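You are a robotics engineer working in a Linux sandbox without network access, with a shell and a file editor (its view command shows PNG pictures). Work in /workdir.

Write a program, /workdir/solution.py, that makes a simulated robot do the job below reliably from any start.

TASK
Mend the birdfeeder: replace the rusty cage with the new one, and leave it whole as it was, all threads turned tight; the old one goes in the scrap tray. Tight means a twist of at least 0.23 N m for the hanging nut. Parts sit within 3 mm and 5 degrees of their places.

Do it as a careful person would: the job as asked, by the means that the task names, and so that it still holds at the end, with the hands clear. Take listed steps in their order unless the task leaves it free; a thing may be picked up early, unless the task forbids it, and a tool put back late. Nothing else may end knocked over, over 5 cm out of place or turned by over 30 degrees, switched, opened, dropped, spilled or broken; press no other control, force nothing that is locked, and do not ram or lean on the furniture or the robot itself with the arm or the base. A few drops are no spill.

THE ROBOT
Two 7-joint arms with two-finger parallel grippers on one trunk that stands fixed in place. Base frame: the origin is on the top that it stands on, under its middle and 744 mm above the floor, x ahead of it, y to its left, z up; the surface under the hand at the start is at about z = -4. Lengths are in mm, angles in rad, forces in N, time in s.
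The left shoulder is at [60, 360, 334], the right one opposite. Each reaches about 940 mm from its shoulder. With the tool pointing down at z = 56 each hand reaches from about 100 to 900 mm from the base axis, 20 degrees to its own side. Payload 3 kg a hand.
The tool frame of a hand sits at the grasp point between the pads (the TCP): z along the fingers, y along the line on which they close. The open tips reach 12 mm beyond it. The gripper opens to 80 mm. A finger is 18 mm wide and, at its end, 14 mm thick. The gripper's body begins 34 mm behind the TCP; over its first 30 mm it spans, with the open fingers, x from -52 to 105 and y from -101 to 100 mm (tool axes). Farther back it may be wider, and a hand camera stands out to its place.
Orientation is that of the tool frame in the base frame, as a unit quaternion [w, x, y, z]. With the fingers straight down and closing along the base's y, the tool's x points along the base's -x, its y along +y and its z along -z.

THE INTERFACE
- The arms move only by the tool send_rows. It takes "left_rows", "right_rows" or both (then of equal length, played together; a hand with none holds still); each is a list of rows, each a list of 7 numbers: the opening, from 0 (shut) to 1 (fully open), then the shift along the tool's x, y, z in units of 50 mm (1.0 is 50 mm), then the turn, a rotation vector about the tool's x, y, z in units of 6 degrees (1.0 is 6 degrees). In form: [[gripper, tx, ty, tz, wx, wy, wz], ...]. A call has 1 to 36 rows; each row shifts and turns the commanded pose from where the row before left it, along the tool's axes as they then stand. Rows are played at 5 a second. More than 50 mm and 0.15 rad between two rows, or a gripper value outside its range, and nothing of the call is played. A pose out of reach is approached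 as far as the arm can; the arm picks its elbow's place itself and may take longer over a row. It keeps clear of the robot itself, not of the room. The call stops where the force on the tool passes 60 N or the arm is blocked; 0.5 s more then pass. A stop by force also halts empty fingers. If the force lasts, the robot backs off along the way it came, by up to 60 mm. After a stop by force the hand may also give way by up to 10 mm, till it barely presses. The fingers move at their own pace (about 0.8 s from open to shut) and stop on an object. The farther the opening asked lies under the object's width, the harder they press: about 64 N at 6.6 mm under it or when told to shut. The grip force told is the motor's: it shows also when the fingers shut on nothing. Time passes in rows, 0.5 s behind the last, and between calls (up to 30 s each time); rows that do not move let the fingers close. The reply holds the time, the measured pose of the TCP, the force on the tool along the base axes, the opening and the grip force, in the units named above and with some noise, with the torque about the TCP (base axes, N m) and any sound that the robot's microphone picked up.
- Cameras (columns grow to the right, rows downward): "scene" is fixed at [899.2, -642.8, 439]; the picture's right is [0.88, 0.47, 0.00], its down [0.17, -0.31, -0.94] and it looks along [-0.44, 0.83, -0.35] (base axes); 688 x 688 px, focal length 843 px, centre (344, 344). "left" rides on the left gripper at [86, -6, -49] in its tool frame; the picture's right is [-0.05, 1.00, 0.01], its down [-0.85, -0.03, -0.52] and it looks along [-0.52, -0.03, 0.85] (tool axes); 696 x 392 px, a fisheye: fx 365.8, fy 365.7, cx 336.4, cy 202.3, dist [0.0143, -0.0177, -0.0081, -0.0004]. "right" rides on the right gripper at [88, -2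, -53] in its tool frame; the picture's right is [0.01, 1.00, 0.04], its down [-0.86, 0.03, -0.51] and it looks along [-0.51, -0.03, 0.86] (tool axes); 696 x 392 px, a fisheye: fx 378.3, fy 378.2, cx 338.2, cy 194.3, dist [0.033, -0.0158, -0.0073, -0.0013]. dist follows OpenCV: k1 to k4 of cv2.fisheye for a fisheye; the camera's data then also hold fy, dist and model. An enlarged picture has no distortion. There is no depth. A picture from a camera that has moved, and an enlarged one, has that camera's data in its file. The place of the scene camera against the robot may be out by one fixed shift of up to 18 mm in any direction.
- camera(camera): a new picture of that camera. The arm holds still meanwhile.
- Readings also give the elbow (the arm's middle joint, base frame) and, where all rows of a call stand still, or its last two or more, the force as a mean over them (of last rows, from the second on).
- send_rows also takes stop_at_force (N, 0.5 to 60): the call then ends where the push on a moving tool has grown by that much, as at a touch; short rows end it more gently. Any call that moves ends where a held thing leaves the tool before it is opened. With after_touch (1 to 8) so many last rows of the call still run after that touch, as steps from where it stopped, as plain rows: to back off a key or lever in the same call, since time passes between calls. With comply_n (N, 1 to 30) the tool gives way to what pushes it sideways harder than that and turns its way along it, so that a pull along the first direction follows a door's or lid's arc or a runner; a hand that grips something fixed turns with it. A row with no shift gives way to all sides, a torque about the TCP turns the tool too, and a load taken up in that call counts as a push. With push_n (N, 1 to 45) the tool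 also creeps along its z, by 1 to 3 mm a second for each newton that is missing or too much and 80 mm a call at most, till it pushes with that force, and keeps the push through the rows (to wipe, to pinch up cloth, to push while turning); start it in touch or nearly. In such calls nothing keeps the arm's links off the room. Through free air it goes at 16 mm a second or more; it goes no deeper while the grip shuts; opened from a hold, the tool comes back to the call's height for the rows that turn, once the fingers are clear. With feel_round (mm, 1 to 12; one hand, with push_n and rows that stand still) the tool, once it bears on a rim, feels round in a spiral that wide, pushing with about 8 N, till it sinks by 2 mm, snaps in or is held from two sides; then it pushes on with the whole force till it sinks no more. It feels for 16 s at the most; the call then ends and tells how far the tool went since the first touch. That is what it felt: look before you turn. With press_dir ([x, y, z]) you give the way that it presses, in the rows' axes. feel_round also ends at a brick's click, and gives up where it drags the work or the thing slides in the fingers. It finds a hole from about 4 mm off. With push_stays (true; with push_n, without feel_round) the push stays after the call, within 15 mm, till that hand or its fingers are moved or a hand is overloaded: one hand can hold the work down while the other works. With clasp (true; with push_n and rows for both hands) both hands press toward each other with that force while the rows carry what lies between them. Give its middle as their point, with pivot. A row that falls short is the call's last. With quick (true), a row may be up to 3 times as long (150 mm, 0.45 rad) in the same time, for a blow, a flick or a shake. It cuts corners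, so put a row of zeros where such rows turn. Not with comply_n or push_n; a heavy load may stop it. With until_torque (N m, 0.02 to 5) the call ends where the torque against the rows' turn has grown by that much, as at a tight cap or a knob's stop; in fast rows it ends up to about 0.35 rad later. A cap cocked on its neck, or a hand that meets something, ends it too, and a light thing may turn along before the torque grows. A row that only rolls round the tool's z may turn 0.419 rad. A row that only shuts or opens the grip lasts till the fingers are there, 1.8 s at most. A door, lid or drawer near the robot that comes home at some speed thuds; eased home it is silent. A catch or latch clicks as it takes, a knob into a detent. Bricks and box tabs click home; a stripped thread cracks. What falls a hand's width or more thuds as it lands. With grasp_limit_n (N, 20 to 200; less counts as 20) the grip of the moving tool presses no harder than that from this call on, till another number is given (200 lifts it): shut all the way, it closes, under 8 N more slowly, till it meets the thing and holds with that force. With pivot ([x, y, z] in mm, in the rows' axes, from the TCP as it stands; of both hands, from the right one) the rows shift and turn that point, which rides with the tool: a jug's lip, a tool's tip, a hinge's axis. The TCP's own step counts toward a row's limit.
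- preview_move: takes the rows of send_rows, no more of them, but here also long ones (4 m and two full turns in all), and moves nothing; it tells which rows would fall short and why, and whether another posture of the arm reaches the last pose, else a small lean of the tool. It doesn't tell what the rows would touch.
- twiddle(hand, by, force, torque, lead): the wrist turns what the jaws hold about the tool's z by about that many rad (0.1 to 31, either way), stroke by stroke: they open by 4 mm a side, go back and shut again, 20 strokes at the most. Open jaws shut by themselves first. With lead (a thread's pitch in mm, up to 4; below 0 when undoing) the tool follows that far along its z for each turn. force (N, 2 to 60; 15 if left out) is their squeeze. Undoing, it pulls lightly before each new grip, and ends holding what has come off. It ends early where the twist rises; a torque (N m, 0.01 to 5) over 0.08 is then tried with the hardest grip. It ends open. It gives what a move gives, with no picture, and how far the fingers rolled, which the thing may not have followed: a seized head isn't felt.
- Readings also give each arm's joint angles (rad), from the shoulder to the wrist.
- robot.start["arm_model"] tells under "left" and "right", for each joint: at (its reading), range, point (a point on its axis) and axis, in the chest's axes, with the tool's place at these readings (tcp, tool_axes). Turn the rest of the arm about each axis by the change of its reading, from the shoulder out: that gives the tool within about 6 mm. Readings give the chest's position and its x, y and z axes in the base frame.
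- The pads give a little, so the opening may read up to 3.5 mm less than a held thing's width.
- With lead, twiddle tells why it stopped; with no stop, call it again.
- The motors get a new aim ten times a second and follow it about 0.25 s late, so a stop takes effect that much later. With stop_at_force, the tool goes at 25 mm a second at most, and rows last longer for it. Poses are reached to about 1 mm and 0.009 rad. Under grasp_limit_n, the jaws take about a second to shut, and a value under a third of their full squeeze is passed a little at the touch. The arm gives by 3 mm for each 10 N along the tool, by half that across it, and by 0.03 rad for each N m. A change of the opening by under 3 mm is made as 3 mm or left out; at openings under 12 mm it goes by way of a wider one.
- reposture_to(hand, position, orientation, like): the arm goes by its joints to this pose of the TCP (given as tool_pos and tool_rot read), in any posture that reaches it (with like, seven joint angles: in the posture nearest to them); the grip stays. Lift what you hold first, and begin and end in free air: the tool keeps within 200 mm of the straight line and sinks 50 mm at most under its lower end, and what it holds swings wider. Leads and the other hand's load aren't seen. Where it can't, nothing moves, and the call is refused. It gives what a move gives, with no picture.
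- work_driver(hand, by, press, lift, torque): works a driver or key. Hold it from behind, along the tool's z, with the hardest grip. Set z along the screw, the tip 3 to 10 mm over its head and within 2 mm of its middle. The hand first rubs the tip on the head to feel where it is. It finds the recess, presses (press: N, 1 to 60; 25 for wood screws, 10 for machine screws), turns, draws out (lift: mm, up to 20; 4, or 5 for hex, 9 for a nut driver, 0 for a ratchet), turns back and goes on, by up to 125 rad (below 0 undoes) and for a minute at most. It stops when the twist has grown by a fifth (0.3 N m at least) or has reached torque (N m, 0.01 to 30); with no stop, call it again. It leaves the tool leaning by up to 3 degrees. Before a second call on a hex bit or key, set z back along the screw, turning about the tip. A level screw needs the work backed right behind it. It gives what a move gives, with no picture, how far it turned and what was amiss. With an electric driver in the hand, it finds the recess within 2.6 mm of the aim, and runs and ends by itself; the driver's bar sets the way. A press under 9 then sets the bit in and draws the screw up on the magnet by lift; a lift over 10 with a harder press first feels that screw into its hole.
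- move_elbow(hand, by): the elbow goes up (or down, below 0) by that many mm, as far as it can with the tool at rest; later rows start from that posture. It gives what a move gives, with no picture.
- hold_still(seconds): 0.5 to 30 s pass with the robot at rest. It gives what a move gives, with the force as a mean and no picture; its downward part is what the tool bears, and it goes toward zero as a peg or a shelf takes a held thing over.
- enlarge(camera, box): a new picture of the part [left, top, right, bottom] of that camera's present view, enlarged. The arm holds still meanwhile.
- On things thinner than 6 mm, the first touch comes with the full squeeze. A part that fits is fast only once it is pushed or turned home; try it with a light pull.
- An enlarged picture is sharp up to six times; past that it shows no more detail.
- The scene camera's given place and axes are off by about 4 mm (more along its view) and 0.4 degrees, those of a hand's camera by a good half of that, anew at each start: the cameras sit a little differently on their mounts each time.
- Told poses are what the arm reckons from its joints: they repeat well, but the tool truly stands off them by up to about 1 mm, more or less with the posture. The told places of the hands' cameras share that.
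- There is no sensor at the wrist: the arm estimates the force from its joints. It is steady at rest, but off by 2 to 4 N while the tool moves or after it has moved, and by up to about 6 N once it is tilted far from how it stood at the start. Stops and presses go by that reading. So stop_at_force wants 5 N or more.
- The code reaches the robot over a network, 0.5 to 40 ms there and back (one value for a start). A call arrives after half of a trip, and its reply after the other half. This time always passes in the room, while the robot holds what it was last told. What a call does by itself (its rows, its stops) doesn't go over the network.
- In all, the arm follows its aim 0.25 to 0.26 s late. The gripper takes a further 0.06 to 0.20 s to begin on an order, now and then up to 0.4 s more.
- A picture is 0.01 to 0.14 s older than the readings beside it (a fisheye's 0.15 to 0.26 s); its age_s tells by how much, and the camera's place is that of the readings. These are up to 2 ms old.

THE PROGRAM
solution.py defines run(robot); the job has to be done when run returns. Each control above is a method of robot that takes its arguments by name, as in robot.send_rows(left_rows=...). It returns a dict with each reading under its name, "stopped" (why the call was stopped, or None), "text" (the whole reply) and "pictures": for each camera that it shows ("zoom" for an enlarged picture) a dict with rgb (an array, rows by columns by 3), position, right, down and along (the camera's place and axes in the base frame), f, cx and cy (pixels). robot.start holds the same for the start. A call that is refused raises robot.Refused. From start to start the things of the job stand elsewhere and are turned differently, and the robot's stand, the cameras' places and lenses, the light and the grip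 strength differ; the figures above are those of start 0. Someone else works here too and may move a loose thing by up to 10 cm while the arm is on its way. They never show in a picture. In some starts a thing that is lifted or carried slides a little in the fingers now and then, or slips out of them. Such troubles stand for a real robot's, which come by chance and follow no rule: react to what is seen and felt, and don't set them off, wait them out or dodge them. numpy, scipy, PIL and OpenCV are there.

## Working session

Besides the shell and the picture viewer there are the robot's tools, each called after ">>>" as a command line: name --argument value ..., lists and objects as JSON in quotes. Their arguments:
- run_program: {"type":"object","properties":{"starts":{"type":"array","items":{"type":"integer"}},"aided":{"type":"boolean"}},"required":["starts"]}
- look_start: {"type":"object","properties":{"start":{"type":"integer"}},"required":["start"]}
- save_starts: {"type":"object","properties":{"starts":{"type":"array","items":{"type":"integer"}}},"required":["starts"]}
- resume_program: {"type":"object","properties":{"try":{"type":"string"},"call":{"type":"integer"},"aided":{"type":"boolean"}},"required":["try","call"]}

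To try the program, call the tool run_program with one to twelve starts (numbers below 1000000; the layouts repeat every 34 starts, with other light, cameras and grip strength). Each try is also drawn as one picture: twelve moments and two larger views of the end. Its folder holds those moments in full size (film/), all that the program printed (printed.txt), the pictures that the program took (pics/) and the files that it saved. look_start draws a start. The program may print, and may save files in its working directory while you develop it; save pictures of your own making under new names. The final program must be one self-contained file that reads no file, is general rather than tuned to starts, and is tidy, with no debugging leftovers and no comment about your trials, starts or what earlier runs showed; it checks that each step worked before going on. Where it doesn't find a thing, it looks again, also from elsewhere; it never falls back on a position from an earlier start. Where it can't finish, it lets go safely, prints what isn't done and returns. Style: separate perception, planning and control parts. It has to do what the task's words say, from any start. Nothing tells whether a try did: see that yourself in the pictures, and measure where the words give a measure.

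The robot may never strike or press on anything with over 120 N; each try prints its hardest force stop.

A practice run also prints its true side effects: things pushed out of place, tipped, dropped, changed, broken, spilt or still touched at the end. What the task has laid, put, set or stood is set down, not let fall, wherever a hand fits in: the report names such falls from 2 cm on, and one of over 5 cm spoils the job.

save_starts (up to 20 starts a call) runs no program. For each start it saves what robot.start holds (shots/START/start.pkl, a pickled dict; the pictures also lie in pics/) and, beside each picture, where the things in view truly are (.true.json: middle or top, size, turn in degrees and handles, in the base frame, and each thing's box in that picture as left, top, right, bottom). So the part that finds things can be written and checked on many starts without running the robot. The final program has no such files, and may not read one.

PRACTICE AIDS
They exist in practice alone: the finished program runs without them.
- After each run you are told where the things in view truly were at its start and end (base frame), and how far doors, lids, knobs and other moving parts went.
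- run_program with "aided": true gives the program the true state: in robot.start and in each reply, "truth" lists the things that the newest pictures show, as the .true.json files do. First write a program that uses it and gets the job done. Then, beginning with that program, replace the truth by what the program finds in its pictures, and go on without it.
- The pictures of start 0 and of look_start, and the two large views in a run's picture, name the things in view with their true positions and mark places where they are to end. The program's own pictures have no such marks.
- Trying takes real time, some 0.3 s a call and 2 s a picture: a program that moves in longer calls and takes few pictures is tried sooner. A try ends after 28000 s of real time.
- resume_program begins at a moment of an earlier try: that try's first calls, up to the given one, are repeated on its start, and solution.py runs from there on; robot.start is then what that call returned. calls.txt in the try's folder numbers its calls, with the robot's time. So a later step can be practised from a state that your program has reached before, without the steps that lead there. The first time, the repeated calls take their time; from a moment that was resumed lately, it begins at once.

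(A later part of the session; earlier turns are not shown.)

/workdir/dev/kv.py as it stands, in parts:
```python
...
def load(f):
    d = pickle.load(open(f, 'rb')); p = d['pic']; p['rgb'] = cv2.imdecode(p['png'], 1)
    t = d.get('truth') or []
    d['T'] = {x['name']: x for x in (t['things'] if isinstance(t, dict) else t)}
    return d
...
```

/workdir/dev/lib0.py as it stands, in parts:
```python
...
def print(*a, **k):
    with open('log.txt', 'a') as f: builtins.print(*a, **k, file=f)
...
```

```bash
cd /workdir && sed -n 331,661p src/f_job.py
```

```text
        arm.camera_offset = arm.camera_offset + (hood - fit.pose.p) @ axes
        self.calibrated = True


class Job:
    def __init__(self, robot):
        self.bench = Workbench(robot)
        self.thread_length = 0.0      # how far the nut rose till it was free
        self.nut_undone = self.scrapped = self.nut_tight = False

    # Carrying parts

    def pick(self, part, grip):
        """Takes a part and lifts it a little; returns the arm."""
        bench, scale = self.bench, self.bench.scale
        arm = bench.take_arm(grip.side)
        arm.jaws(min(1.0, (scale * part.waist + FINGER_ROOM) / 80))
        bench.poses[part] = grip.pose
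        pose = bench.sight(arm, part, grip.tool.R, turn=0.3)
        tool = grip_pose(part, pose, scale, swing(grip.pose.R[:, 2], pose.R[:, 2]) @ grip.tool.R)
        arm.move(Pose(at_height(tool.p, arm.tool.p[2]), tool.R))
        if arm.feel_to(tool) and arm.tool.p[2] > tool.p[2] + 2:
            bench.forget(part)
            raise Trouble(f"the hand met something on its way to the {part.name}")
        if apart(bench.look_at(arm, part, likely(2, 0.2, yaw=0.05)).p, pose.p) > 3:
            raise Trouble(f"the {part.name} has been moved")
        arm.jaws(0.0)
        if abs(arm.width - scale * part.waist) > 5:
            bench.forget(part)
            raise Trouble(f"the fingers did not close on the {part.name}")
        arm.held, arm.hold = part, arm.tool.inverse() @ bench.poses.pop(part)
        if part in bench.stack:
            bench.stack.remove(part)
        if self.is_threaded(arm):
            raise Trouble("the hanging nut is on its thread")
        return arm

    def is_threaded(self, arm):
        """Lifts the held part a little. If it is the nut and the feeder comes along, leaves both as they were."""
        bench = self.bench
        arm.rise_to(arm.tool.p[2] + 12, 2.5)
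        if arm.held is not NUT or HOOD not in bench.stack or apart(arm.tool.p, bench.rod_tip) > 15:
            return False
        nut, rest = arm.tool @ arm.hold, bench.seat(NUT) + self.thread_length * UP
        lift = bench.hood_lift(arm, nut.p[2] - rest[2])
        if lift < 3:
            return False
        arm.feel_to(arm.tool.moved(-(lift + 2) * UP), 1.0, 6)
        bench.poses[NUT] = upright(rest, nut.yaw)
        bench.stack.append(NUT)
        self.nut_undone = False
        arm.release()
        return True

    def check_hold(self, arm, from_side):
        """Measures how the part sits in the fingers; tells whether it could."""
        part, scale, guess = arm.held, self.bench.scale, arm.tool @ arm.hold
        points = guess.place(part.hull(scale))
        views = [arm.close_up(points, 10), self.bench.side_view(arm, points) if from_side else None]
        fits = [fit_part([view for view in views if view], part, guess, scale, likely_in_grip(arm.tool, slide, swivel))
                for slide, swivel in ((1.5, 0.03), (6, 0.03), (6, 0.15))]
        fit = next(fit for fit in fits if fit.quality > max(other.quality for other in fits) - 0.04)
        if fit.quality > GOOD_FIT:
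            arm.hold = arm.tool.inverse() @ fit.pose
        return fit.quality > GOOD_FIT

    def lower(self, arm, axes, point, entry):
        """Lowers the held part from the entry height till it bears; returns how far above the point."""
        onto_rod = apart(point, self.bench.rod_tip) < 10
        self.bench.travel(arm, placing_pose(axes, arm.hold, at_height(point, entry + 15)))
        if not self.check_hold(arm, onto_rod and arm.held is NUT) and onto_rod:
            raise Trouble(f"the {arm.held.name} does not show well in the fingers")
        goal = placing_pose(arm.tool.R, arm.hold, point)
        arm.move(goal.moved(UP * (entry - point[2] + 10)), 10)
        if not arm.feel_to(goal.moved(UP * (entry - point[2] - 6)), 1.5, 6) and entry > point[2] + 20:
            arm.feel_to(goal.moved(12 * UP), 4, 8)
        for _ in range(2):
            if arm.tool.p[2] > goal.p[2] + 0.7:
                arm.feel_to(goal.moved(-6 * UP), 1.0, 6)
        return arm.tool.p[2] - goal.p[2]

    def let_go(self, arm):
        """Opens the fingers, rises and returns the pose that the part has settled in."""
        part, pose = arm.held, arm.tool @ arm.hold
        self.bench.poses[part] = upright(pose.p, pose.yaw)
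        arm.release()
        return self.bench.measure(arm, part, likely(2, 2, 0.03, 0.1))

    def set_down(self, arm, spot):
        if self.lower(arm, spot.tool.R, spot.pose.p, spot.pose.p[2]) > 6:
            raise self.bench.obstructed(arm)
        self.let_go(arm)

    def put_aside(self, arm):
        """Sets the held part on the board, as upright as the hand can turn it."""
        self.check_hold(arm, False)
        if self.is_threaded(arm):
            return
        if goal := self.bench.planner(hooded=arm.held is NUT).setting_down(arm.held, arm.side, arm.hold):
            self.bench.travel(arm, goal.moved(30 * UP))
        arm.feel_to(Pose(at_height(arm.tool.p, self.bench.floor), arm.tool.R), 1.5, 6)
        arm.release()

    def free_hands(self):
        """After a step has gone wrong: puts aside what is still held, and opens the fingers."""
        for arm in self.bench.arms.values():
            if arm.held:
                self.put_aside(arm)
            elif arm.opening == 0:
                arm.release()

    # The steps

    def retrieve(self, part):
        """Carries a stray part to a free place, if a hand gets round it; tells whether one did."""
        grip = self.bench.planner([part]).rescue_grip(part, self.bench.poses[part])
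        if grip:
            self.put_aside(self.pick(part, grip))
        return bool(grip)

    def draw_out(self, part):
        """Drags a hemmed-in part into the open, if shut fingers get onto it; tells whether they did."""
        stroke = self.bench.planner([part]).drawing_out(part, self.bench.poses[part])
        if stroke:
            side, tool, shift = stroke
            arm = self.bench.take_arm(side)
            arm.jaws(0.0)
            self.bench.travel(arm, tool.moved(12 * UP))
            self.bench.forget(part)
            arm.feel_to(tool.moved(-8 * UP), 1.0, 5)
            bearing = arm.tool.moved(-2.5 * UP)
            arm.play(arm.rows_along([arm.tool, *between(bearing, bearing.moved(shift), np.linspace(0, 1, 20))]),
                     stop_at_force=30)
            arm.release()
        return bool(stroke)

    def park(self, part):
        """Takes the top part off the feeder and stands it on the board."""
        bench = self.bench
        spot = bench.planner().plus(bench.tray_middle + OLD_CAGE.hull(bench.scale)).parking(bench.stack[:1:-1])
        if spot is None:
            raise Trouble(f"there is no room for the {part.name}")
        self.set_down(self.pick(part, bench.grip_for(part, side=spot.side)), spot)

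    def scrap(self, part):
        """Stands the part in the middle of the scrap tray."""
        bench = self.bench
        self.set_down(self.pick(part, bench.grip_for(part)), bench.grip_for(part, upright(bench.tray_middle)))
        self.scrapped = True

    def put_over_rod(self, arm, axes, seat):
        """Lowers the held part over the rod to its seat; if it catches, tries a little to each side."""
        entry = self.bench.rod_tip[2] - self.bench.scale * arm.held.section[0][1]
        for offset in OFFSETS:
            short = self.lower(arm, axes, seat + offset, entry)
            if short < -4:
                raise Trouble(f"the {arm.held.name} has missed the rod")
            if short < 2.5:
                return
        raise Trouble(f"the {arm.held.name} does not go down to its seat")

    def leave_on_rod(self, arm, seat):
        part, pose = arm.held, self.let_go(arm)
        if abs(pose.p[2] - seat[2]) > 3 or pose.lean > 0.09:
            raise Trouble(f"the {part.name} does not sit right")
        self.bench.stack.append(part)

    def fit_on(self, part):
        """Puts the next part on the rod."""
        bench = self.bench
        grip = bench.grip_for(part)
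        axes = bench.grip_for(part, upright(bench.seat(part)), grip.side).tool.R
        if not bench.on_rod(part, grip.pose):
            bench.sight(bench.take_arm(grip.side), BASE, axes)
        arm = self.pick(part, grip)
        self.put_over_rod(arm, axes, bench.seat(part))
        self.leave_on_rod(arm, bench.seat(part))

    def start_nut(self, part):
        """Sets the nut on the rod's tip, gives it its first half turn and tries it with a pull."""
        bench = self.bench
        arm = self.pick(part, bench.grip_for(part))
        axes = tool_axes(threading_azimuth(np.array(bench.scene.optics["position"]), bench.rod_tip))
        for offset in OFFSETS:
            bench.travel(arm, placing_pose(axes, arm.hold, bench.rod_tip + 25 * UP))
            bench.measure_rod_tip(arm)
            if abs(self.lower(arm, axes, bench.seat(NUT) + self.thread_length * UP + offset, bench.rod_tip[2])) < 3:
                with arm.pressing(8):
                    arm.play(arm.roll_rows(np.pi, 0.3), push_n=8)
            if self.is_threaded(arm):
                return
        raise Trouble("the hanging nut does not take the thread")

    def grip_eye(self, azimuth):
        """Grips the nut's eye with the wrist near that azimuth; returns the nut's height over its seat."""
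        bench = self.bench
        arm = bench.take_arm("right")
        arm.jaws(0.55)
        expected = stroke_azimuth(bench.poses[NUT], azimuth)
        if apart(arm.tool.p, bench.poses[NUT].p) < 10:
            arm.rise_to(bench.poses[NUT].p[2] + bench.scale * NUT.height + 25, 20)
            arm.play(arm.roll_rows(arm.tool.azimuth - expected))
        nut = bench.sight(arm, NUT, tool_axes(expected))
        grip = Pose(nut.along(bench.scale * NUT_SHOULDER + FINGER_TIP + 1), tool_axes(stroke_azimuth(nut, azimuth)))
        if arm.feel_to(grip) and arm.tool.p[2] > grip.p[2] + 3:
            raise Trouble("the hand met something on its way to the nut's eye")
        arm.jaws(0.0)
        if not 2 < arm.width < 9:
            raise Trouble("the fingers did not close on the nut's eye")
        return nut.p[2] - bench.seat(NUT)[2]

    def release_eye(self, arm):
        arm.jaws(0.55)
        self.bench.poses[NUT] = upright(self.bench.poses[NUT].p, arm.tool.azimuth)

    def undo_nut(self, _):
        """Half a turn at a time, till the nut rises no more. Bearing down keeps the feeder from turning."""
        arm, gaps = self.bench.arms["right"], []
        while len(gaps) < 4 or gaps[-1] < 3 * THREAD_PITCH or gaps[-1] - gaps[-4] > 0.7 * THREAD_PITCH:
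            if len(gaps) > 24 or len(gaps) > 6 and gaps[-1] - gaps[-7] < THREAD_PITCH:
                raise Trouble("the hanging nut does not come up its thread")
            gaps.append(self.grip_eye(STROKE_SPAN[0] + 0.9))
            force = 45 if gaps[-1] < 1.2 else 10
            with arm.pressing(force):
                arm.play(arm.roll_rows(arm.tool.azimuth - STROKE_SPAN[1], 0.2 if force > 10 else 0.4), push_n=force)
            self.release_eye(arm)
        self.thread_length, self.nut_undone = np.mean(gaps[-2:]), True

    def tighten_nut(self, _):
        """Half a turn at a time; near the seat in small steps, till the wrist feels that it is tight."""
        arm, gaps, torques = self.bench.arms["right"], [], []
        while len(gaps) < 26:
            gaps.append(self.grip_eye(STROKE_SPAN[1] - 0.9))
            stalled = len(gaps) > 3 and gaps[-4] - gaps[-1] < 0.7 * THREAD_PITCH
            if gaps[-1] > 1.7 and not stalled:
                with arm.pressing(10):
                    arm.play(arm.roll_rows(arm.tool.azimuth - STROKE_SPAN[0]), push_n=10)
            else:
                with arm.pressing(45):
                    while arm.tool.azimuth > STROKE_SPAN[0] and not is_tight(torques):
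                        arm.play(arm.roll_rows(0.12), push_n=45)
                        torques.append(arm.read("wrist_torque")[2])
            self.release_eye(arm)
            if is_tight(torques):
                self.nut_tight = True
                arm.rise_to(arm.tool.p[2] + 45, 10)
                return
        raise Trouble("the hanging nut does not get tight")

    def steps_left(self):
        """What is still to be done, in its order: the words for each step, its method and its part."""
        stack, steps = self.bench.stack, []
        if OLD_CAGE in stack:
            if NUT in stack and not self.nut_undone:
                steps.append(("undo the {}", self.undo_nut, NUT))
            steps += [("take the {} off", self.park, part) for part in stack[:1:-1]]
        if not self.scrapped:
            steps.append(("put the {} in the scrap tray", self.scrap, OLD_CAGE))
        steps += [("put the {} on", self.start_nut if part is NUT else self.fit_on, part)
                  for part in MENDED[1 if OLD_CAGE in stack else len(stack):]]
        if not self.nut_tight:
            steps.append(("tighten the {}", self.tighten_nut, NUT))
        return steps

    def tidy_up(self, wanted):
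        """Does one thing about parts that have gone astray; tells whether it did.

        One that no hand gets round may wait till the feeder is apart, which leaves more room.
        """
        bench = self.bench
        strays = [part for part in bench.poses if bench.is_astray(part, wanted)]
        if any(map(self.retrieve, strays)) or OLD_CAGE not in bench.stack and any(map(self.draw_out, strays)):
            return True
        if wanted not in strays:
            return False
        if bench.stack[-1] is not HOOD:
            bench.forget(wanted)
            raise Trouble(f"no hand gets at the {wanted.name}")
        self.park(HOOD)      # its brim keeps the hands off the part
        return True

    def advance(self):
        """Looks the work over and does the next thing; tells whether there was anything left to do."""
        bench = self.bench
        self.free_hands()
        bench.survey()
        if OLD_CAGE in bench.poses and not bench.in_tray(OLD_CAGE, 15):
            self.scrapped = False
        if not self.steps_left():
            return False
        _, step, part = self.steps_left()[0]
        if not bench.calibrated:
            bench.calibrate_cameras()
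        elif not self.tidy_up(part):
            step(part)
        return True

    def withdraw(self):
        """Empties the hands and takes them out of the way."""
        self.free_hands()
        for side in self.bench.arms:
            self.bench.take_arm(side)


def is_tight(torques):
    """Whether the wrist's noisy readings show a twist well over what the nut needs.

    The first readings, from the freely running nut, give their zero. A weaker twist, at which
    the whole feeder turns along, has to show in more readings.
    """
    zero = np.clip(np.mean(torques[:20]), -0.15, 0.15) if len(torques) >= 20 else 0.1
    return any(len(torques) >= count and np.median(torques[-count:]) - zero > TIGHT + margin
               for count, margin in ((3, 0.3), (9, 0.17), (25, 0.06)))


def run(robot):
    job, tries = Job(robot), Counter()
    while tries[len(job.steps_left())] < MOST_TRIES:
        tries[len(job.steps_left())] += 1
        try:
            if not job.advance():
                print("The feeder is mended.")
                return
        except Trouble as trouble:
            print(f"Trouble: {trouble}.")
    try:
        job.withdraw()
    except Trouble as trouble:
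        print(f"Trouble: {trouble}.")
    undone = [words.format(part.name) for words, _, part in job.steps_left()]
    print("Not done:", "; ".join(undone) or "the last look over the work")
```

View /workdir/runs/019_start44/film.png

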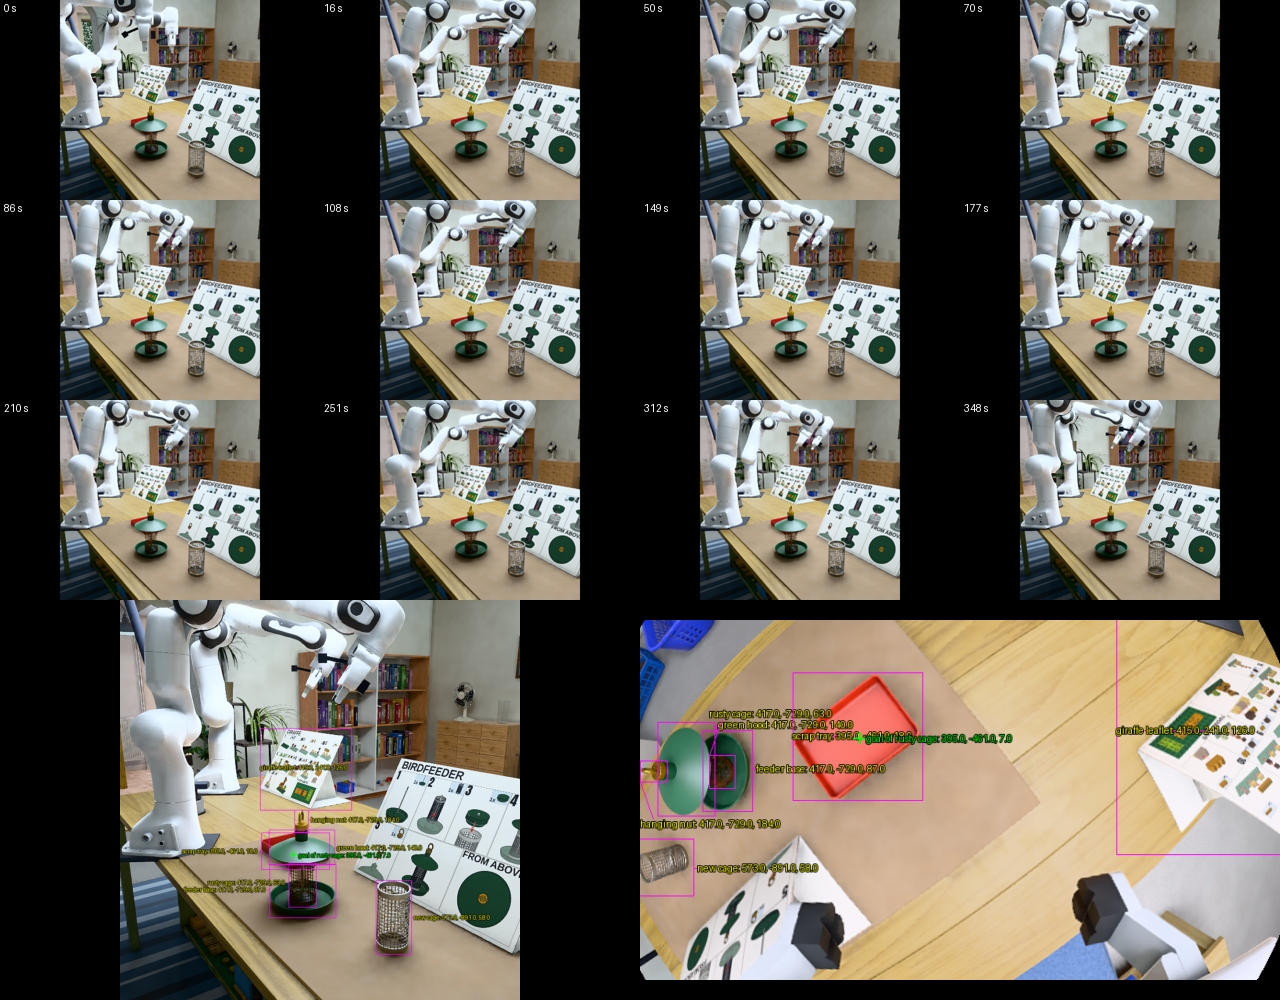

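>>> save_starts --starts '[34,35,36,37,38,39,40,41,42,43,44,45,46,47,48,49,50,51,52,53]'

```text
shots/34: start.pkl, pics/000_scene.true.json, pics/000_right.true.json, pics/000_left.true.json
shots/35: start.pkl, pics/000_scene.true.json, pics/000_right.true.json, pics/000_left.true.json
shots/36: start.pkl, pics/000_scene.true.json, pics/000_right.true.json, pics/000_left.true.json
shots/37: start.pkl, pics/000_scene.true.json, pics/000_right.true.json, pics/000_left.true.json
shots/38: start.pkl, pics/000_scene.true.json, pics/000_right.true.json, pics/000_left.true.json
shots/39: start.pkl, pics/000_scene.true.json, pics/000_right.true.json, pics/000_left.true.json
shots/40: start.pkl, pics/000_scene.true.json, pics/000_right.true.json, pics/000_left.true.json
shots/41: start.pkl, pics/000_scene.true.json, pics/000_right.true.json, pics/000_left.true.json
shots/42: start.pkl, pics/000_scene.true.json, pics/000_right.true.json, pics/000_left.true.json
shots/43: start.pkl, pics/000_scene.true.json, pics/000_right.true.json, pics/000_left.true.json
shots/44: start.pkl, pics/000_scene.true.json, pics/000_right.true.json, pics/000_left.true.json
shots/45: start.pkl, pics/000_scene.true.json, pics/000_right.true.json, pics/000_left.true.json
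shots/46: start.pkl, pics/000_scene.true.json, pics/000_right.true.json, pics/000_left.true.json
shots/47: start.pkl, pics/000_scene.true.json, pics/000_right.true.json, pics/000_left.true.json
shots/48: start.pkl, pics/000_scene.true.json, pics/000_right.true.json, pics/000_left.true.json
shots/49: start.pkl, pics/000_scene.true.json, pics/000_right.true.json, pics/000_left.true.json
shots/50: start.pkl, pics/000_scene.true.json, pics/000_right.true.json, pics/000_left.true.json
shots/51: start.pkl, pics/000_scene.true.json, pics/000_right.true.json, pics/000_left.true.json
shots/52: start.pkl, pics/000_scene.true.json, pics/000_right.true.json, pics/000_left.true.json
shots/53: start.pkl, pics/000_scene.true.json, pics/000_right.true.json, pics/000_left.true.json
```

```bash
cd /workdir && ls shots; ls shots/10 shots/10/pics; cat shots/10/pics/*scene.true.json | head -60; ls dev
```

```text
0
1
10
11
12
13
14
15
16
17
18
19
2
3
34
35
36
37
38
39
4
40
41
42
43
44
45
46
47
48
49
5
50
51
52
53
6
7
8
9
shots/10:
pics
start.pkl

shots/10/pics:
000_left.json
000_left.png
000_left.true.json
000_right.json
000_right.png
000_right.true.json
000_scene.json
000_scene.png
000_scene.true.json
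{"time_s": 0.0, "things": [{"name": "feeder base", "centre": [555.0, 18.0, 88.0], "size": [140.0, 140.0, 171.0], "yaw": 30.0, "tilt": 0, "foot_top_z": [3.0, 173.0], "box": [289, 402, 420, 506]}, {"name": "new cage", "centre": [559.0, 243.0, 58.0], "size": [57.0, 55.0, 112.0], "yaw": 15.0, "tilt": 0, "foot_top_z": [3.0, 114.0], "box": [393, 315, 439, 412]}, {"name": "green hood", "centre": [555.0, 18.0, 141.0], "size": [136.0, 136.0, 45.0], "yaw": 30.0, "tilt": 0, "foot_top_z": [119.0, 164.0], "box": [288, 335, 420, 402]}, {"name": "hanging nut", "centre": [555.0, 18.0, 186.0], "size": [32.0, 26.0, 44.0], "yaw": 30.0, "tilt": 0, "foot_top_z": [164.0, 208.0], "box": [339, 295, 369, 339]}, {"name": "rusty cage", "centre": [555.0, 18.0, 63.0], "size": [57.0, 55.0, 112.0], "yaw": 30.0, "tilt": 0, "foot_top_z": [8.0, 119.0], "box": [328, 400, 381, 487]}, {"name": "feeder scrap", "top": [382.0, -187.0, 6.0], "size": [173.0, 108.0], "yaw": -95.0}, {"name": "bird feeder leaflet", "centre": [321.0, 217.0, 130.0], "size": [402.0, 185.0, 254.0], "yaw": 78.0, "tilt": 0, "foot_top_z": [3.0, 257.0], "box": [80, 180, 372, 459]}, {"name": "cork project board", "centre": [439.0, 74.0, -2.0], "size": [827.0, 490.0, 9.0], "yaw": 78.0, "tilt": 0, "foot_top_z": [-6.0, 3.0], "box": [0, 333, 591, 688]}, {"name": "scrap tray", "centre": [382.0, -187.0, 16.0], "size": [179.0, 114.0, 28.0], "yaw": -95.0, "tilt": 0, "foot_top_z": [3.0, 30.0], "box": [0, 470, 207, 610]}]}a.png
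b.png
ba.py
drops.py
e1.py
e2.py
e3.py
e4.py
e5.py
e6.py
e7.py
e8.py
ed.py
harness.py
ik.py
inject.py
kv.py
lg.sh
lib0.py
m0.png
m1.png
mk.sh
mont.py
nv.py
probe.py
pv.py
refit.py
show.sh
slides.py
t1.py
t10.py
t11.py
t12.py
t13.py
t14.py
t15.py
t16.py
t17.py
t18.py
t19.py
t2.py
t20.py
t21.py
t22.py
t23.py
t3.py
t4.py
t5.py
t6.py
t7.py
t8.py
t9.py
tq.py
tum.py
```

```bash
cd /workdir && cat > dev/st.py <<'EOF'
import json,sys,glob,os,pickle
import numpy as np
ids=sorted(int(d) for d in os.listdir('shots')) if len(sys.argv)<2 else [int(a) for a in sys.argv[1:]]
for s in sorted(ids,key=lambda s:(s%34,s)):
    T={}
    for f in glob.glob(f'shots/{s}/pics/*.true.json'):
        for t in json.load(open(f))['things']: T[t['name']]=t
    st=pickle.load(open(f'shots/{s}/start.pkl','rb'))
    def c(n):
        t=T.get(n)
        return '%4d,%4d@%4d'%(*t['centre'][:2],t['yaw']) if t else '      -       '
    board=[n for n in T if 'board' in n or 'mat' in n or 'paper' in n]
    others=[n for n in T if n not in ('feeder base','new cage','green hood','hanging nut','rusty cage','feeder scrap','bird feeder leaflet','scrap tray') and n not in board[:1]]
    sc=st['pictures']['scene']
    print('%3d L%2d'%(s,s%34),'F',c('feeder base'),'N',c('new cage')[:9],'T',c('scrap tray'),'Lf',c('bird feeder leaflet'),'B',c(board[0]) if board else '-', 'cam',np.round(sc['position']).astype(int),'L',np.round(st['left_tool_pos']).astype(int),'R',np.round(st['right_tool_pos']).astype(int),[ (n,T[n].get('centre')) for n in others], board[0] if board and board[0]!='cork project board' else '')
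EOF
python3 dev/st.py
```

```text
  0 L 0 F  483,  41@ 104 N  463, 349 T  411,-158@-120 Lf  294, 213@  85 B  428,  85@  85 cam [ 899 -643  439] L [522 233 403] R [ 560 -141  413] [] 
 34 L 0 F  483,  42@ 104 N  463, 349 T  411,-158@-120 Lf  294, 213@  85 B - cam [1040  622  529] L [530 341 419] R [ 515 -128  402] [] 
  1 L 1 F  540,  56@ 136 N  531, 272 T  418,-176@   6 Lf  263, 176@  93 B  414,  69@  93 cam [941 689 549] L [492 233 406] R [ 632 -251  392] [] 
 35 L 1 F  540,  56@ 136 N  531, 272 T  418,-176@   6 Lf  263, 176@  93 B - cam [1099 -542  429] L [476 245 413] R [ 604 -246  359] [] 
  2 L 2 F  492,  91@  81 N  534, 319 T  327,-153@-113 Lf  247, 248@  75 B  363, 100@  75 cam [1052  591  471] L [436 297 392] R [ 511 -137  398] [] 
 36 L 2 F  492,  91@  81 N  534, 319 T       -        Lf  247, 248@  75 B - cam [1000  664  440] L [434 321 435] R [ 654 -182  384] [] 
  3 L 3 F  532, 112@  42 N  501, 266 T       -        Lf  323, 221@  73 B - cam [1557  524  386] L [536 296 443] R [ 666 -154  345] [] 
 37 L 3 F  532, 112@  42 N  501, 266 T  343,-182@ 157 Lf  323, 221@  73 B - cam [ 1059 -2549   781] L [476 348 422] R [ 626 -136  352] [] 
  4 L 4 F  572,  47@  62 N  519, 251 T  417,-217@ 173 Lf  358, 175@  76 B  469,  29@  76 cam [956 644 470] L [501 226 382] R [ 530 -223  396] [] 
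 38 L 4 F  572,  48@  62 N  519, 252 T  417,-217@ 173 Lf  358, 175@  76 B - cam [1176  530  361] L [442 265 426] R [ 591 -202  373] [] 
  5 L 5 F  542, -40@ 104 N  544, 269 T  488,-239@ -99 Lf       -        B  466,  27@  90 cam [1047  628  467] L [613 225 428] R [ 484 -196  351] [] 
 39 L 5 F  542, -40@ 104 N  544, 270 T       -        Lf  322, 139@  90 B  466,  27@  90 cam [1010  665  444] L [492 194 341] R [ 637 -289  440] [] 
  6 L 6 F  560,  81@  80 N  446, 273 T  459,-208@ -70 Lf  279, 132@  93 B  437,  27@  93 cam [ 937 -717  390] L [524 299 434] R [ 546 -109  360] [] 
 40 L 6 F  560,  81@  80 N  446, 273 T  459,-208@ -70 Lf       -        B - cam [1018 -657  364] L [582 387 346] R [ 588 -199  406] [] 
  7 L 7 F  577, 114@  50 N  530, 295 T  452,-130@  79 Lf  294, 244@  87 B - cam [803 822 520] L [566 409 358] R [480 -72 435] [] 
 41 L 7 F  577, 114@  50 N  530, 295 T  452,-130@  79 Lf  294, 244@  87 B - cam [840 818 472] L [501 372 401] R [ 618 -163  425] [] 
  8 L 8 F  504,  52@  71 N  429, 222 T  426,-235@ -83 Lf  281, 170@  86 B  421,  43@  86 cam [804 716 518] L [520 221 358] R [ 554 -128  389] [] 
 42 L 8 F  504,  52@  71 N  429, 222 T  426,-235@ -83 Lf       -        B - cam [826 729 531] L [561 338 445] R [ 593 -169  410] [] 
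  9 L 9 F  496,  66@  58 N  465, 195 T  434,-211@-101 Lf  316, 181@  82 B  443,  45@  82 cam [1120  572  339] L [508 292 358] R [ 511 -113  327] [] 
 43 L 9 F  496,  66@  58 N  465, 195 T  434,-211@-101 Lf  316, 181@  82 B - cam [ 947 -702  367] L [504 301 365] R [ 672 -159  361] [] 
 10 L10 F  555,  18@  30 N  559, 243 T  382,-187@ -95 Lf  321, 217@  78 B  439,  74@  78 cam [ 846 -780  440] L [484 208 341] R [ 514 -252  432] [] 
 44 L10 F  555,  18@  30 N  559, 243 T       -        Lf  321, 217@  78 B  439,  74@  78 cam [1176  555  381] L [490 276 390] R [ 583 -209  420] [] 
 11 L11 F  552, -35@ 121 N  475, 178 T  429,-264@ -15 Lf  319, 124@  83 B  450, -12@  83 cam [ 969 -737  421] L [475 209 371] R [ 594 -235  377] [] 
 45 L11 F  552, -35@ 121 N  475, 178 T  430,-264@ -14 Lf  319, 124@  83 B - cam [  949 -1121   489] L [528 242 395] R [ 530 -301  371] [] 
 12 L12 F  549, 148@ 109 N  583, 275 T  382,-147@-101 Lf  289, 249@  80 B - cam [1013  723  451] L [572 360 418] R [483 -42 429] [] 
 46 L12 F  549, 148@ 109 N  583, 275 T  382,-147@-101 Lf  289, 249@  80 B  413, 110@  80 cam [1039  708  419] L [489 352 369] R [480 -66 400] [] 
 13 L13 F  542,  26@  57 N  466, 313 T  427,-234@ -94 Lf  272, 160@  91 B - cam [901 711 543] L [567 222 390] R [ 509 -197  417] [] 
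 47 L13 F  542,  26@  57 N  466, 313 T  427,-233@ -94 Lf       -        B - cam [1306 -865  485] L [619 270 399] R [ 587 -246  364] [] 
 14 L14 F  482, 106@  55 N  514, 299 T  394,-162@ 169 Lf  305, 222@  75 B - cam [1231  420  377] L [520 372 386] R [ 655 -194  367] [] 
 48 L14 F  482, 106@  55 N  514, 299 T  394,-162@ 169 Lf  305, 222@  75 B - cam [1154  534  369] L [516 357 403] R [ 573 -160  358] [] 
 15 L15 F  547,  -9@  55 N  638, 289 T  451,-211@ -99 Lf  350, 202@  80 B - cam [ 896 -747  471] L [525 282 427] R [ 667 -206  351] [] 
 49 L15 F  547,  -8@  55 N  638, 289 T  451,-211@ -99 Lf  350, 202@  80 B  475,  60@  80 cam [1170  577  450] L [544 209 336] R [ 623 -260  380] [] 
 16 L16 F  484,  36@  39 N  613, 270 T       -        Lf  327, 282@  73 B  442, 131@  73 cam [1218  568  350] L [520 340 338] R [ 650 -183  397] [] 
 50 L16 F  484,  36@  39 N  613, 270 T  384,-127@ -98 Lf  327, 282@  73 B  442, 131@  73 cam [ 843 -711  450] L [452 299 350] R [ 532 -216  417] [] 
 17 L17 F  507,  88@  86 N  486, 249 T  448,-155@ 105 Lf  261, 237@  93 B  416, 126@  93 cam [1142 1026  620] L [600 297 350] R [ 574 -204  409] [] 
 51 L17 F  507,  88@  86 N  486, 249 T  448,-155@ 105 Lf  260, 237@  93 B  416, 126@  93 cam [1377 -747  421] L [550 317 378] R [ 615 -126  338] [] 
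 18 L18 F  559,  84@  64 N  559, 288 T  396,-156@ -27 Lf  304, 215@  80 B  424,  77@  80 cam [ 761 -747  340] L [560 279 404] R [ 595 -146  342] [] 
 52 L18 F  559,  84@  64 N  559, 288 T  396,-156@ -27 Lf  304, 215@  80 B - cam [ 891 -699  354] L [584 310 386] R [ 558 -182  343] [] 
 19 L19 F  561,  53@ 103 N  479, 205 T  510,-270@ -80 Lf       -        B  464, -16@  95 cam [1204  942  467] L [651 246 402] R [ 560 -174  404] [] 
 53 L19 F  561,  53@ 103 N  479, 205 T  510,-270@ -80 Lf  303,  87@  95 B  464, -16@  95 cam [1206 -594  418] L [489 192 374] R [ 542 -207  409] [] 
```

```bash
cd /workdir && for s in 38 40 41 42 43 44; do echo $s; cat runs/019_start$s/pics/000_scene.json | cut -c1-200; echo; cat shots/$s/pics/000_scene.json | cut -c1-200; echo; done; cat runs/019_start44/pics/000_right.json; echo; cat shots/44/pics/000_right.json; head -20 runs/019_start44/calls.txt; head -30 runs/019_start44/log.txt
```

```text
38
{"position": [1175.8, 530.3, 360.8], "right": [-0.6219, 0.7831, 0.0], "down": [0.135, 0.1072, -0.985], "along": [-0.7713, -0.6126, -0.1724], "f": 816.5, "cx": 344.0, "cy": 344.0, "age_s": 0.105}

{"position": [1175.8, 530.3, 360.8], "right": [-0.6219, 0.7831, 0.0], "down": [0.135, 0.1072, -0.985], "along": [-0.7713, -0.6126, -0.1724], "f": 816.5, "cx": 344.0, "cy": 344.0, "age_s": 0.105}

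40
{"position": [1017.5, -656.6, 363.7], "right": [0.8363, 0.5483, 0.0], "down": [0.1362, -0.2078, -0.9686], "along": [-0.5311, 0.81, -0.2484], "f": 850.9, "cx": 344.0, "cy": 344.0, "age_s": 0.034}

{"position": [1017.5, -656.6, 363.7], "right": [0.8363, 0.5483, 0.0], "down": [0.1362, -0.2078, -0.9686], "along": [-0.5311, 0.81, -0.2484], "f": 850.9, "cx": 344.0, "cy": 344.0, "age_s": 0.034}

41
{"position": [839.8, 817.7, 472.1], "right": [-0.9259, 0.3779, 0.0], "down": [0.1284, 0.3147, -0.9405], "along": [-0.3554, -0.8707, -0.3399], "f": 727.1, "cx": 344.0, "cy": 344.0, "age_s": 0.094}

{"position": [839.8, 817.7, 472.1], "right": [-0.9259, 0.3779, 0.0], "down": [0.1284, 0.3147, -0.9405], "along": [-0.3554, -0.8707, -0.3399], "f": 727.1, "cx": 344.0, "cy": 344.0, "age_s": 0.094}

42
{"position": [826.1, 729.4, 530.9], "right": [-0.9074, 0.4202, 0.0], "down": [0.1717, 0.3708, -0.9127], "along": [-0.3836, -0.8282, -0.4086], "f": 836.4, "cx": 344.0, "cy": 344.0, "age_s": 0.101}

{"position": [826.1, 729.4, 530.9], "right": [-0.9074, 0.4202, 0.0], "down": [0.1717, 0.3708, -0.9127], "along": [-0.3836, -0.8282, -0.4086], "f": 836.4, "cx": 344.0, "cy": 344.0, "age_s": 0.101}

43
{"position": [947.2, -702.3, 367.3], "right": [0.8582, 0.5133, 0.0], "down": [0.1402, -0.2345, -0.962], "along": [-0.4938, 0.8256, -0.2732], "f": 945.1, "cx": 344.0, "cy": 344.0, "age_s": 0.029}

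{"position": [947.2, -702.3, 367.3], "right": [0.8582, 0.5133, 0.0], "down": [0.1402, -0.2345, -0.962], "along": [-0.4938, 0.8256, -0.2732], "f": 945.1, "cx": 344.0, "cy": 344.0, "age_s": 0.029}

44
{"position": [434.6, -1553.7, 433.4], "right": [0.9993, -0.0369, 0.0], "down": [-0.0091, -0.2474, -0.9689], "along": [0.0357, 0.9682, -0.2476], "f": 745.3, "cx": 344.0, "cy": 344.0, "age_s": 0.125}

{"position": [1176.1, 555.1, 381.4], "right": [-0.6083, 0.7937, 0.0], "down": [0.1644, 0.126, -0.9783], "along": [-0.7765, -0.5951, -0.2071], "f": 766.9, "cx": 344.0, "cy": 344.0, "age_s": 0.105}

{"position": [304.2, -479.8, 465.9], "right": [0.0693, 0.9954, 0.0659], "down": [0.7999, -0.0949, 0.5926], "along": [0.5961, 0.0116, -0.8028], "f": 347.4, "cx": 338.2, "cy": 194.5, "fy": 347.3, "dist": [0.0294, -0.0212, -0.0042, -0.0009], "model": "fisheye", "age_s": 0.226}
{"position": [493.9, -210.7, 468.3], "right": [0.0692, 0.9954, 0.0657], "down": [0.7996, -0.0947, 0.593], "along": [0.5965, 0.0114, -0.8026], "f": 347.4, "cx": 338.2, "cy": 194.5, "fy": 347.3, "dist": [0.0294, -0.0212, -0.0042, -0.0009], "model": "fisheye", "age_s": 0.205}1 0.1 s preview_move
2 2.4 s send_rows
3 2.4 s preview_move
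4 5.1 s send_rows
5 5.8 s send_rows
6 5.8 s camera
7 6.6 s send_rows
8 6.6 s camera
9 9.2 s preview_move
10 10.8 s send_rows
11 10.8 s preview_move
12 13.1 s send_rows
13 14.8 s send_rows
14 15.5 s send_rows
15 15.6 s camera
16 16.3 s send_rows
17 16.3 s camera
18 21.0 s preview_move
19 22.9 s send_rows
20 22.9 s preview_move
[0 0] > survey
[8 7]    joints [ 0.2  0.2 -0.1  1.6  0.1  1.9  0.1] [0.  0.3 0.4 1.5 0.1 1.9 0.4]
[8 7]    fit1 feeder v2 [740.7 173.9 -10.5] lean 0.0 q 0.29  tint 0.47
[8 7]    fit2 feeder v2 [733.3 167.4  -2.9] lean 0.0 q 0.29  tint 0.44
[8 7]    fit3 feeder v2 [737.4 165.6  -8.2] lean 0.0 q 0.28  tint 0.43
[8 7]    fit4 feeder v2 [739.1 167.2  -2.3] lean 0.0 q 0.32  tint 0.41
[8 7]    fit5 feeder v2 [738.3 165.9  -1.7] lean 0.0 q 0.32  tint 0.40
[8 7]    fit6 feeder v2 [740.2 167.4   6.7] lean 0.0 q 0.34  tint 0.39
[8 7]    fit7 feeder v2 [740.5 167.    6.9] lean 0.0 q 0.35  tint 0.39
[17 16]    joints [ 0.3  0.7 -0.   0.8  0.2  2.2  0.3] [-0.1  0.4  0.3  1.4 -0.   2.   0.2]
[17 16]    fit8 feeder v4 [ 833.8 -103.9  -21.5] lean 0.0 q 0.35  tint 0.62
[17 16]    fit9 feeder v4 [ 835.1 -100.9  -23.4] lean 0.0 q 0.35  tint 0.61
[17 16]    fit10 feeder v4 [836.  -97.8 -24.6] lean 0.0 q 0.34  tint 0.60
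[17 16]    fit11 feeder v4 [839.  -97.7 -25.8] lean 0.0 q 0.34  tint 0.61
[17 16]    fit12 feeder v4 [ 827.3 -106.1    4. ] lean 0.0 q 0.28  tint 0.63
[17 16]    fit13 feeder v4 [ 828.7 -106.7    4.3] lean 0.0 q 0.27  tint 0.63
[17 16]    fit14 feeder v4 [836.6 -99.5  -8.9] lean 0.0 q 0.24  tint 0.61
[25 27]    joints [ 0.1  0.4 -0.1  1.4  0.   2.  -0. ] [0.2 0.2 0.4 1.6 0.3 1.8 0.6]
[25 27]    fit15 feeder v6 [ 830.  -102.2  -17.9] lean 0.0 q 0.34  tint 0.67
[25 27]    fit16 feeder v6 [ 834.5 -101.7  -22.1] lean 0.0 q 0.35  tint 0.69
[25 27]    fit17 feeder v6 [ 836.4 -100.2  -22.8] lean 0.0 q 0.34  tint 0.69
[25 27]    fit18 feeder v6 [838.9 -95.8 -24.6] lean 0.0 q 0.33  tint 0.68
[25 27]    fit19 feeder v6 [827.9 -98.7  -7. ] lean 0.0 q 0.27  tint 0.65
[25 27]    fit20 feeder v6 [ 835.1 -102.5  -10.3] lean 0.0 q 0.26  tint 0.67
[25 27]    fit21 feeder v6 [837.5 -99.6  -9.9] lean 0.0 q 0.27  tint 0.67
[25 27] ! survey Trouble('the feeder is not to be seen')
[25 27] > survey
[33 38]    joints [ 0.2  0.2 -0.1  1.6  0.1  1.9  0.1] [0.1 0.3 0.4 1.5 0.1 1.9 0.4]
[33 38]    fit22 feeder v2 [738.  175.2  -0.3] lean 0.0 q 0.29  tint 0.47
[33 38]    fit23 feeder v2 [733.7 168.5  -1.4] lean 0.0 q 0.29  tint 0.44
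```

>>> look_start --start 44

```text
time: 0.0
left_tool_pos: [490.3, 275.9, 390.4]
left_tool_rot: [-0.001, 0.0, 1.0, 0.0]
left_wrist_force: [0.0, 0.0, 0.1]
left_wrist_torque: [0.0, 0.0, 0.0]
left_grip_width: 80.0
left_grip_force: 0.1
left_joint angles: [0.091, -0.372, 0.091, 2.307, 0.035, 1.204, 0.162]
left_elbow: [21.0, 355.9, 657.8]
right_tool_pos: [582.6, -209.0, 419.7]
right_tool_rot: [0.0, 0.0, 1.0, 0.0]
right_wrist_force: [-0.1, 0.0, 0.0]
right_wrist_torque: [0.0, -0.01, 0.0]
right_grip_width: 80.0
right_grip_force: 0.0
right_joint angles: [0.176, -0.058, 0.103, 1.909, 0.005, 1.29, 0.278]
right_elbow: [121.0, -341.0, 654.0]
chest position: [-0.1, 0.0, 334.1]
chest axes: [[1.0, 0.0, 0.0], [0.0, 1.0, 0.0], [0.0, 0.0, 1.0]]
pictures: runs/021_start44/pics/000_scene.png, runs/021_start44/pics/000_right.png, runs/021_start44/pics/000_left.png
```

```bash
cd /workdir && python3 - <<'EOF'
from PIL import Image
W=Image.new('RGB',(688*2,688+392))
W.paste(Image.open('runs/021_start44/pics/000_scene.png').resize((688,688)),(0,0))
W.paste(Image.open('runs/019_start44/pics/000_scene.png'),(688,0))
W.paste(Image.open('runs/019_start44/pics/000_left.png'),(0,688))
W.paste(Image.open('runs/019_start44/pics/000_right.png'),(688,688))
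W.save('dev/a.png')
EOF
cat runs/019_start44/pics/000_left.json; echo; cat runs/019_start44/printed.txt | tail -5; head -c 1500 runs/019_start44/moves.txt; for d in runs/01[3-9]_*; do s=${d##*start}; if [ -f shots/$s/pics/000_scene.json ]; then cmp -s $d/pics/000_scene.json shots/$s/pics/000_scene.json || echo differs $d; fi; done
```

```text
{"position": [471.0, -19.0, 439.7], "right": [0.1175, 0.993, 0.0017], "down": [0.7833, -0.0937, 0.6146], "along": [0.6104, -0.0709, -0.7889], "f": 360.1, "cx": 346.1, "cy": 196.8, "fy": 360.0, "dist": [0.0139, -0.0105, -0.0065, -0.0008], "model": "fisheye", "age_s": 0.204}
Trouble: the feeder is not to be seen.
Trouble: the feeder is not to be seen.
Trouble: the feeder is not to be seen.
Trouble: the feeder is not to be seen.
Not done: undo the hanging nut; take the hanging nut off; take the hood off; take the collar off; put the rusty cage in the scrap tray; put the new cage on; put the collar on; put the hood on; put the hanging nut on; tighten the hanging nut
2 2.4 left 8 {} [539.9, 290.4, 409.6] [-0.6, -1.8, -0.8] [-0.11, -0.01, -0.06] 80.0 0.1 None
4 5.1 right 10 {} [540.0, -129.6, 409.3] [3.3, -1.2, 0.1] [0.05, 0.33, -0.14] 80.0 0.0 None
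5 5.8 left 1 {} [540.0, 290.0, 409.6] [-0.5, -1.9, -0.6] [-0.01, 0.05, -0.01] 80.0 0.1 None
7 6.6 right 1 {} [540.1, -130.5, 409.6] [3.4, -1.2, 0.1] [0.05, 0.33, -0.14] 80.0 0.1 None
10 10.8 right 5 {} [599.5, -299.9, 400.1] [3.1, 0.2, -0.1] [-0.01, 0.33, -0.03] 80.0 0.1 None
12 13.1 left 5 {} [640.3, 151.1, 401.6] [0.0, -0.3, -0.1] [0.0, 0.06, -0.07] 80.0 0.0 None
13 14.8 left 1 {} [639.9, 148.9, 399.0] [-0.1, -1.3, -0.7] [0.1, 0.12, 0.11] 80.0 0.0 None
14 15.5 left 1 {} [640.0, 148.9, 399.0] [-0.1, -1.3, -0.8] [0.11, 0.12, 0.12] 80.0 0.2 None
16 16.3 right 1 {} [599.3, -299.4, 400.2] [2.7, -0.8, 0.1] [0.1, 0.27, -0.03] 80.0 0.2 None
19 22.9 left 6 {} [599.6, 350.2, 400.3] [0.4, -1.6, 0.7] [0.17, 0.06, 0.14] 80.0 0.1 None
21 25.1 right 8 {} [451.3, -19.4, 400.4] [3.0, -1.1, -0.6] [0.17, 0.19, -0.14] 80.0 0.2 None
22 25.8 left 1 {} [599.6, 350.2, 400.2] [0.5, -1.4, 0.6] [0.1, -0.03, 0.12] 80.0 0.1 None
24 26.6 right 1 {} [451.1, -19.8, 400.9] [2.8, -0.8, -0.8] [0.15, 0.18, -0.11] 80.0 0.1 None
27 35.0 right 4 {} [539.9, -131.2, 409.6] [2.4, -0.8, -1.2] [0.04, 0.3, -0.06] 80.0 0.2 None
29 36.1 left 3 {} [539.6, 290.9, 410.1] [0.3, -1.7, -1.6] [0.27, 0.27, -0.06] 80.0 0.0 None
30 36.9 left 1 {} [539.9, 291.2, 410.1] [0.3, -1.4, -1.7] [0.23, 0.24, -0.05] 80.0 0.0 None
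32 37.6 right 1 {} [539.6, -1differs runs/019_start44
```

View /workdir/dev/a.png

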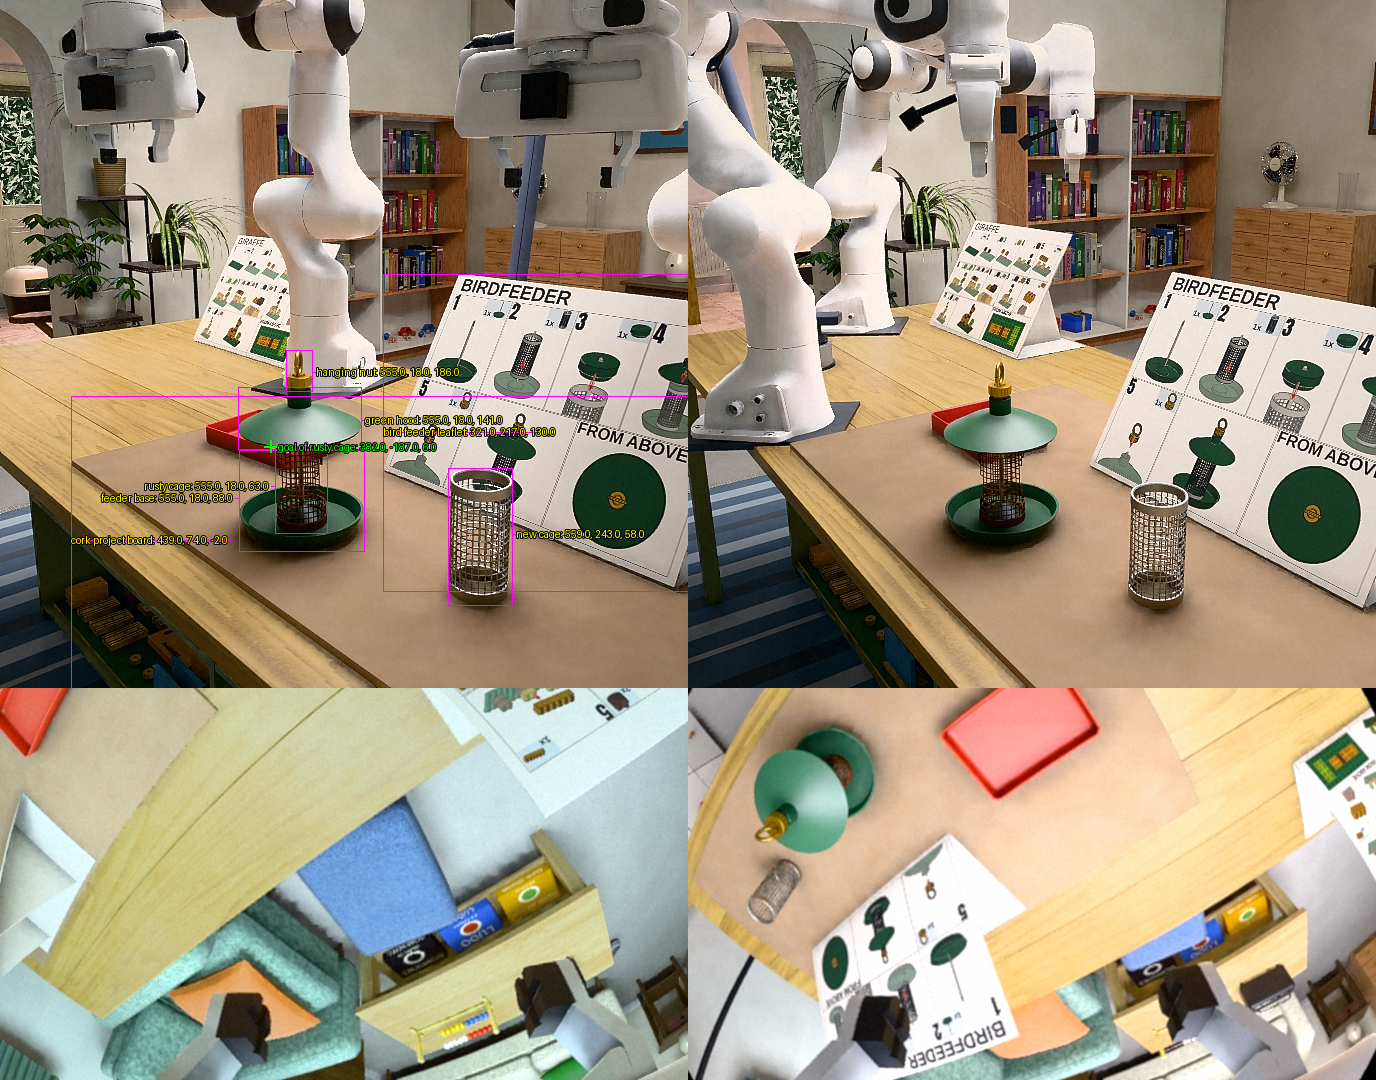

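```bash
cd /workdir && cat > solution.py <<'EOF'
import pickle
def run(robot):
    s = robot.start
    print(s["left_tool_pos"], s["right_tool_pos"], s["pictures"]["scene"]["position"])
    pickle.dump(dict(s), open("start.pkl", "wb"))
EOF
```

```text
(no output)
```

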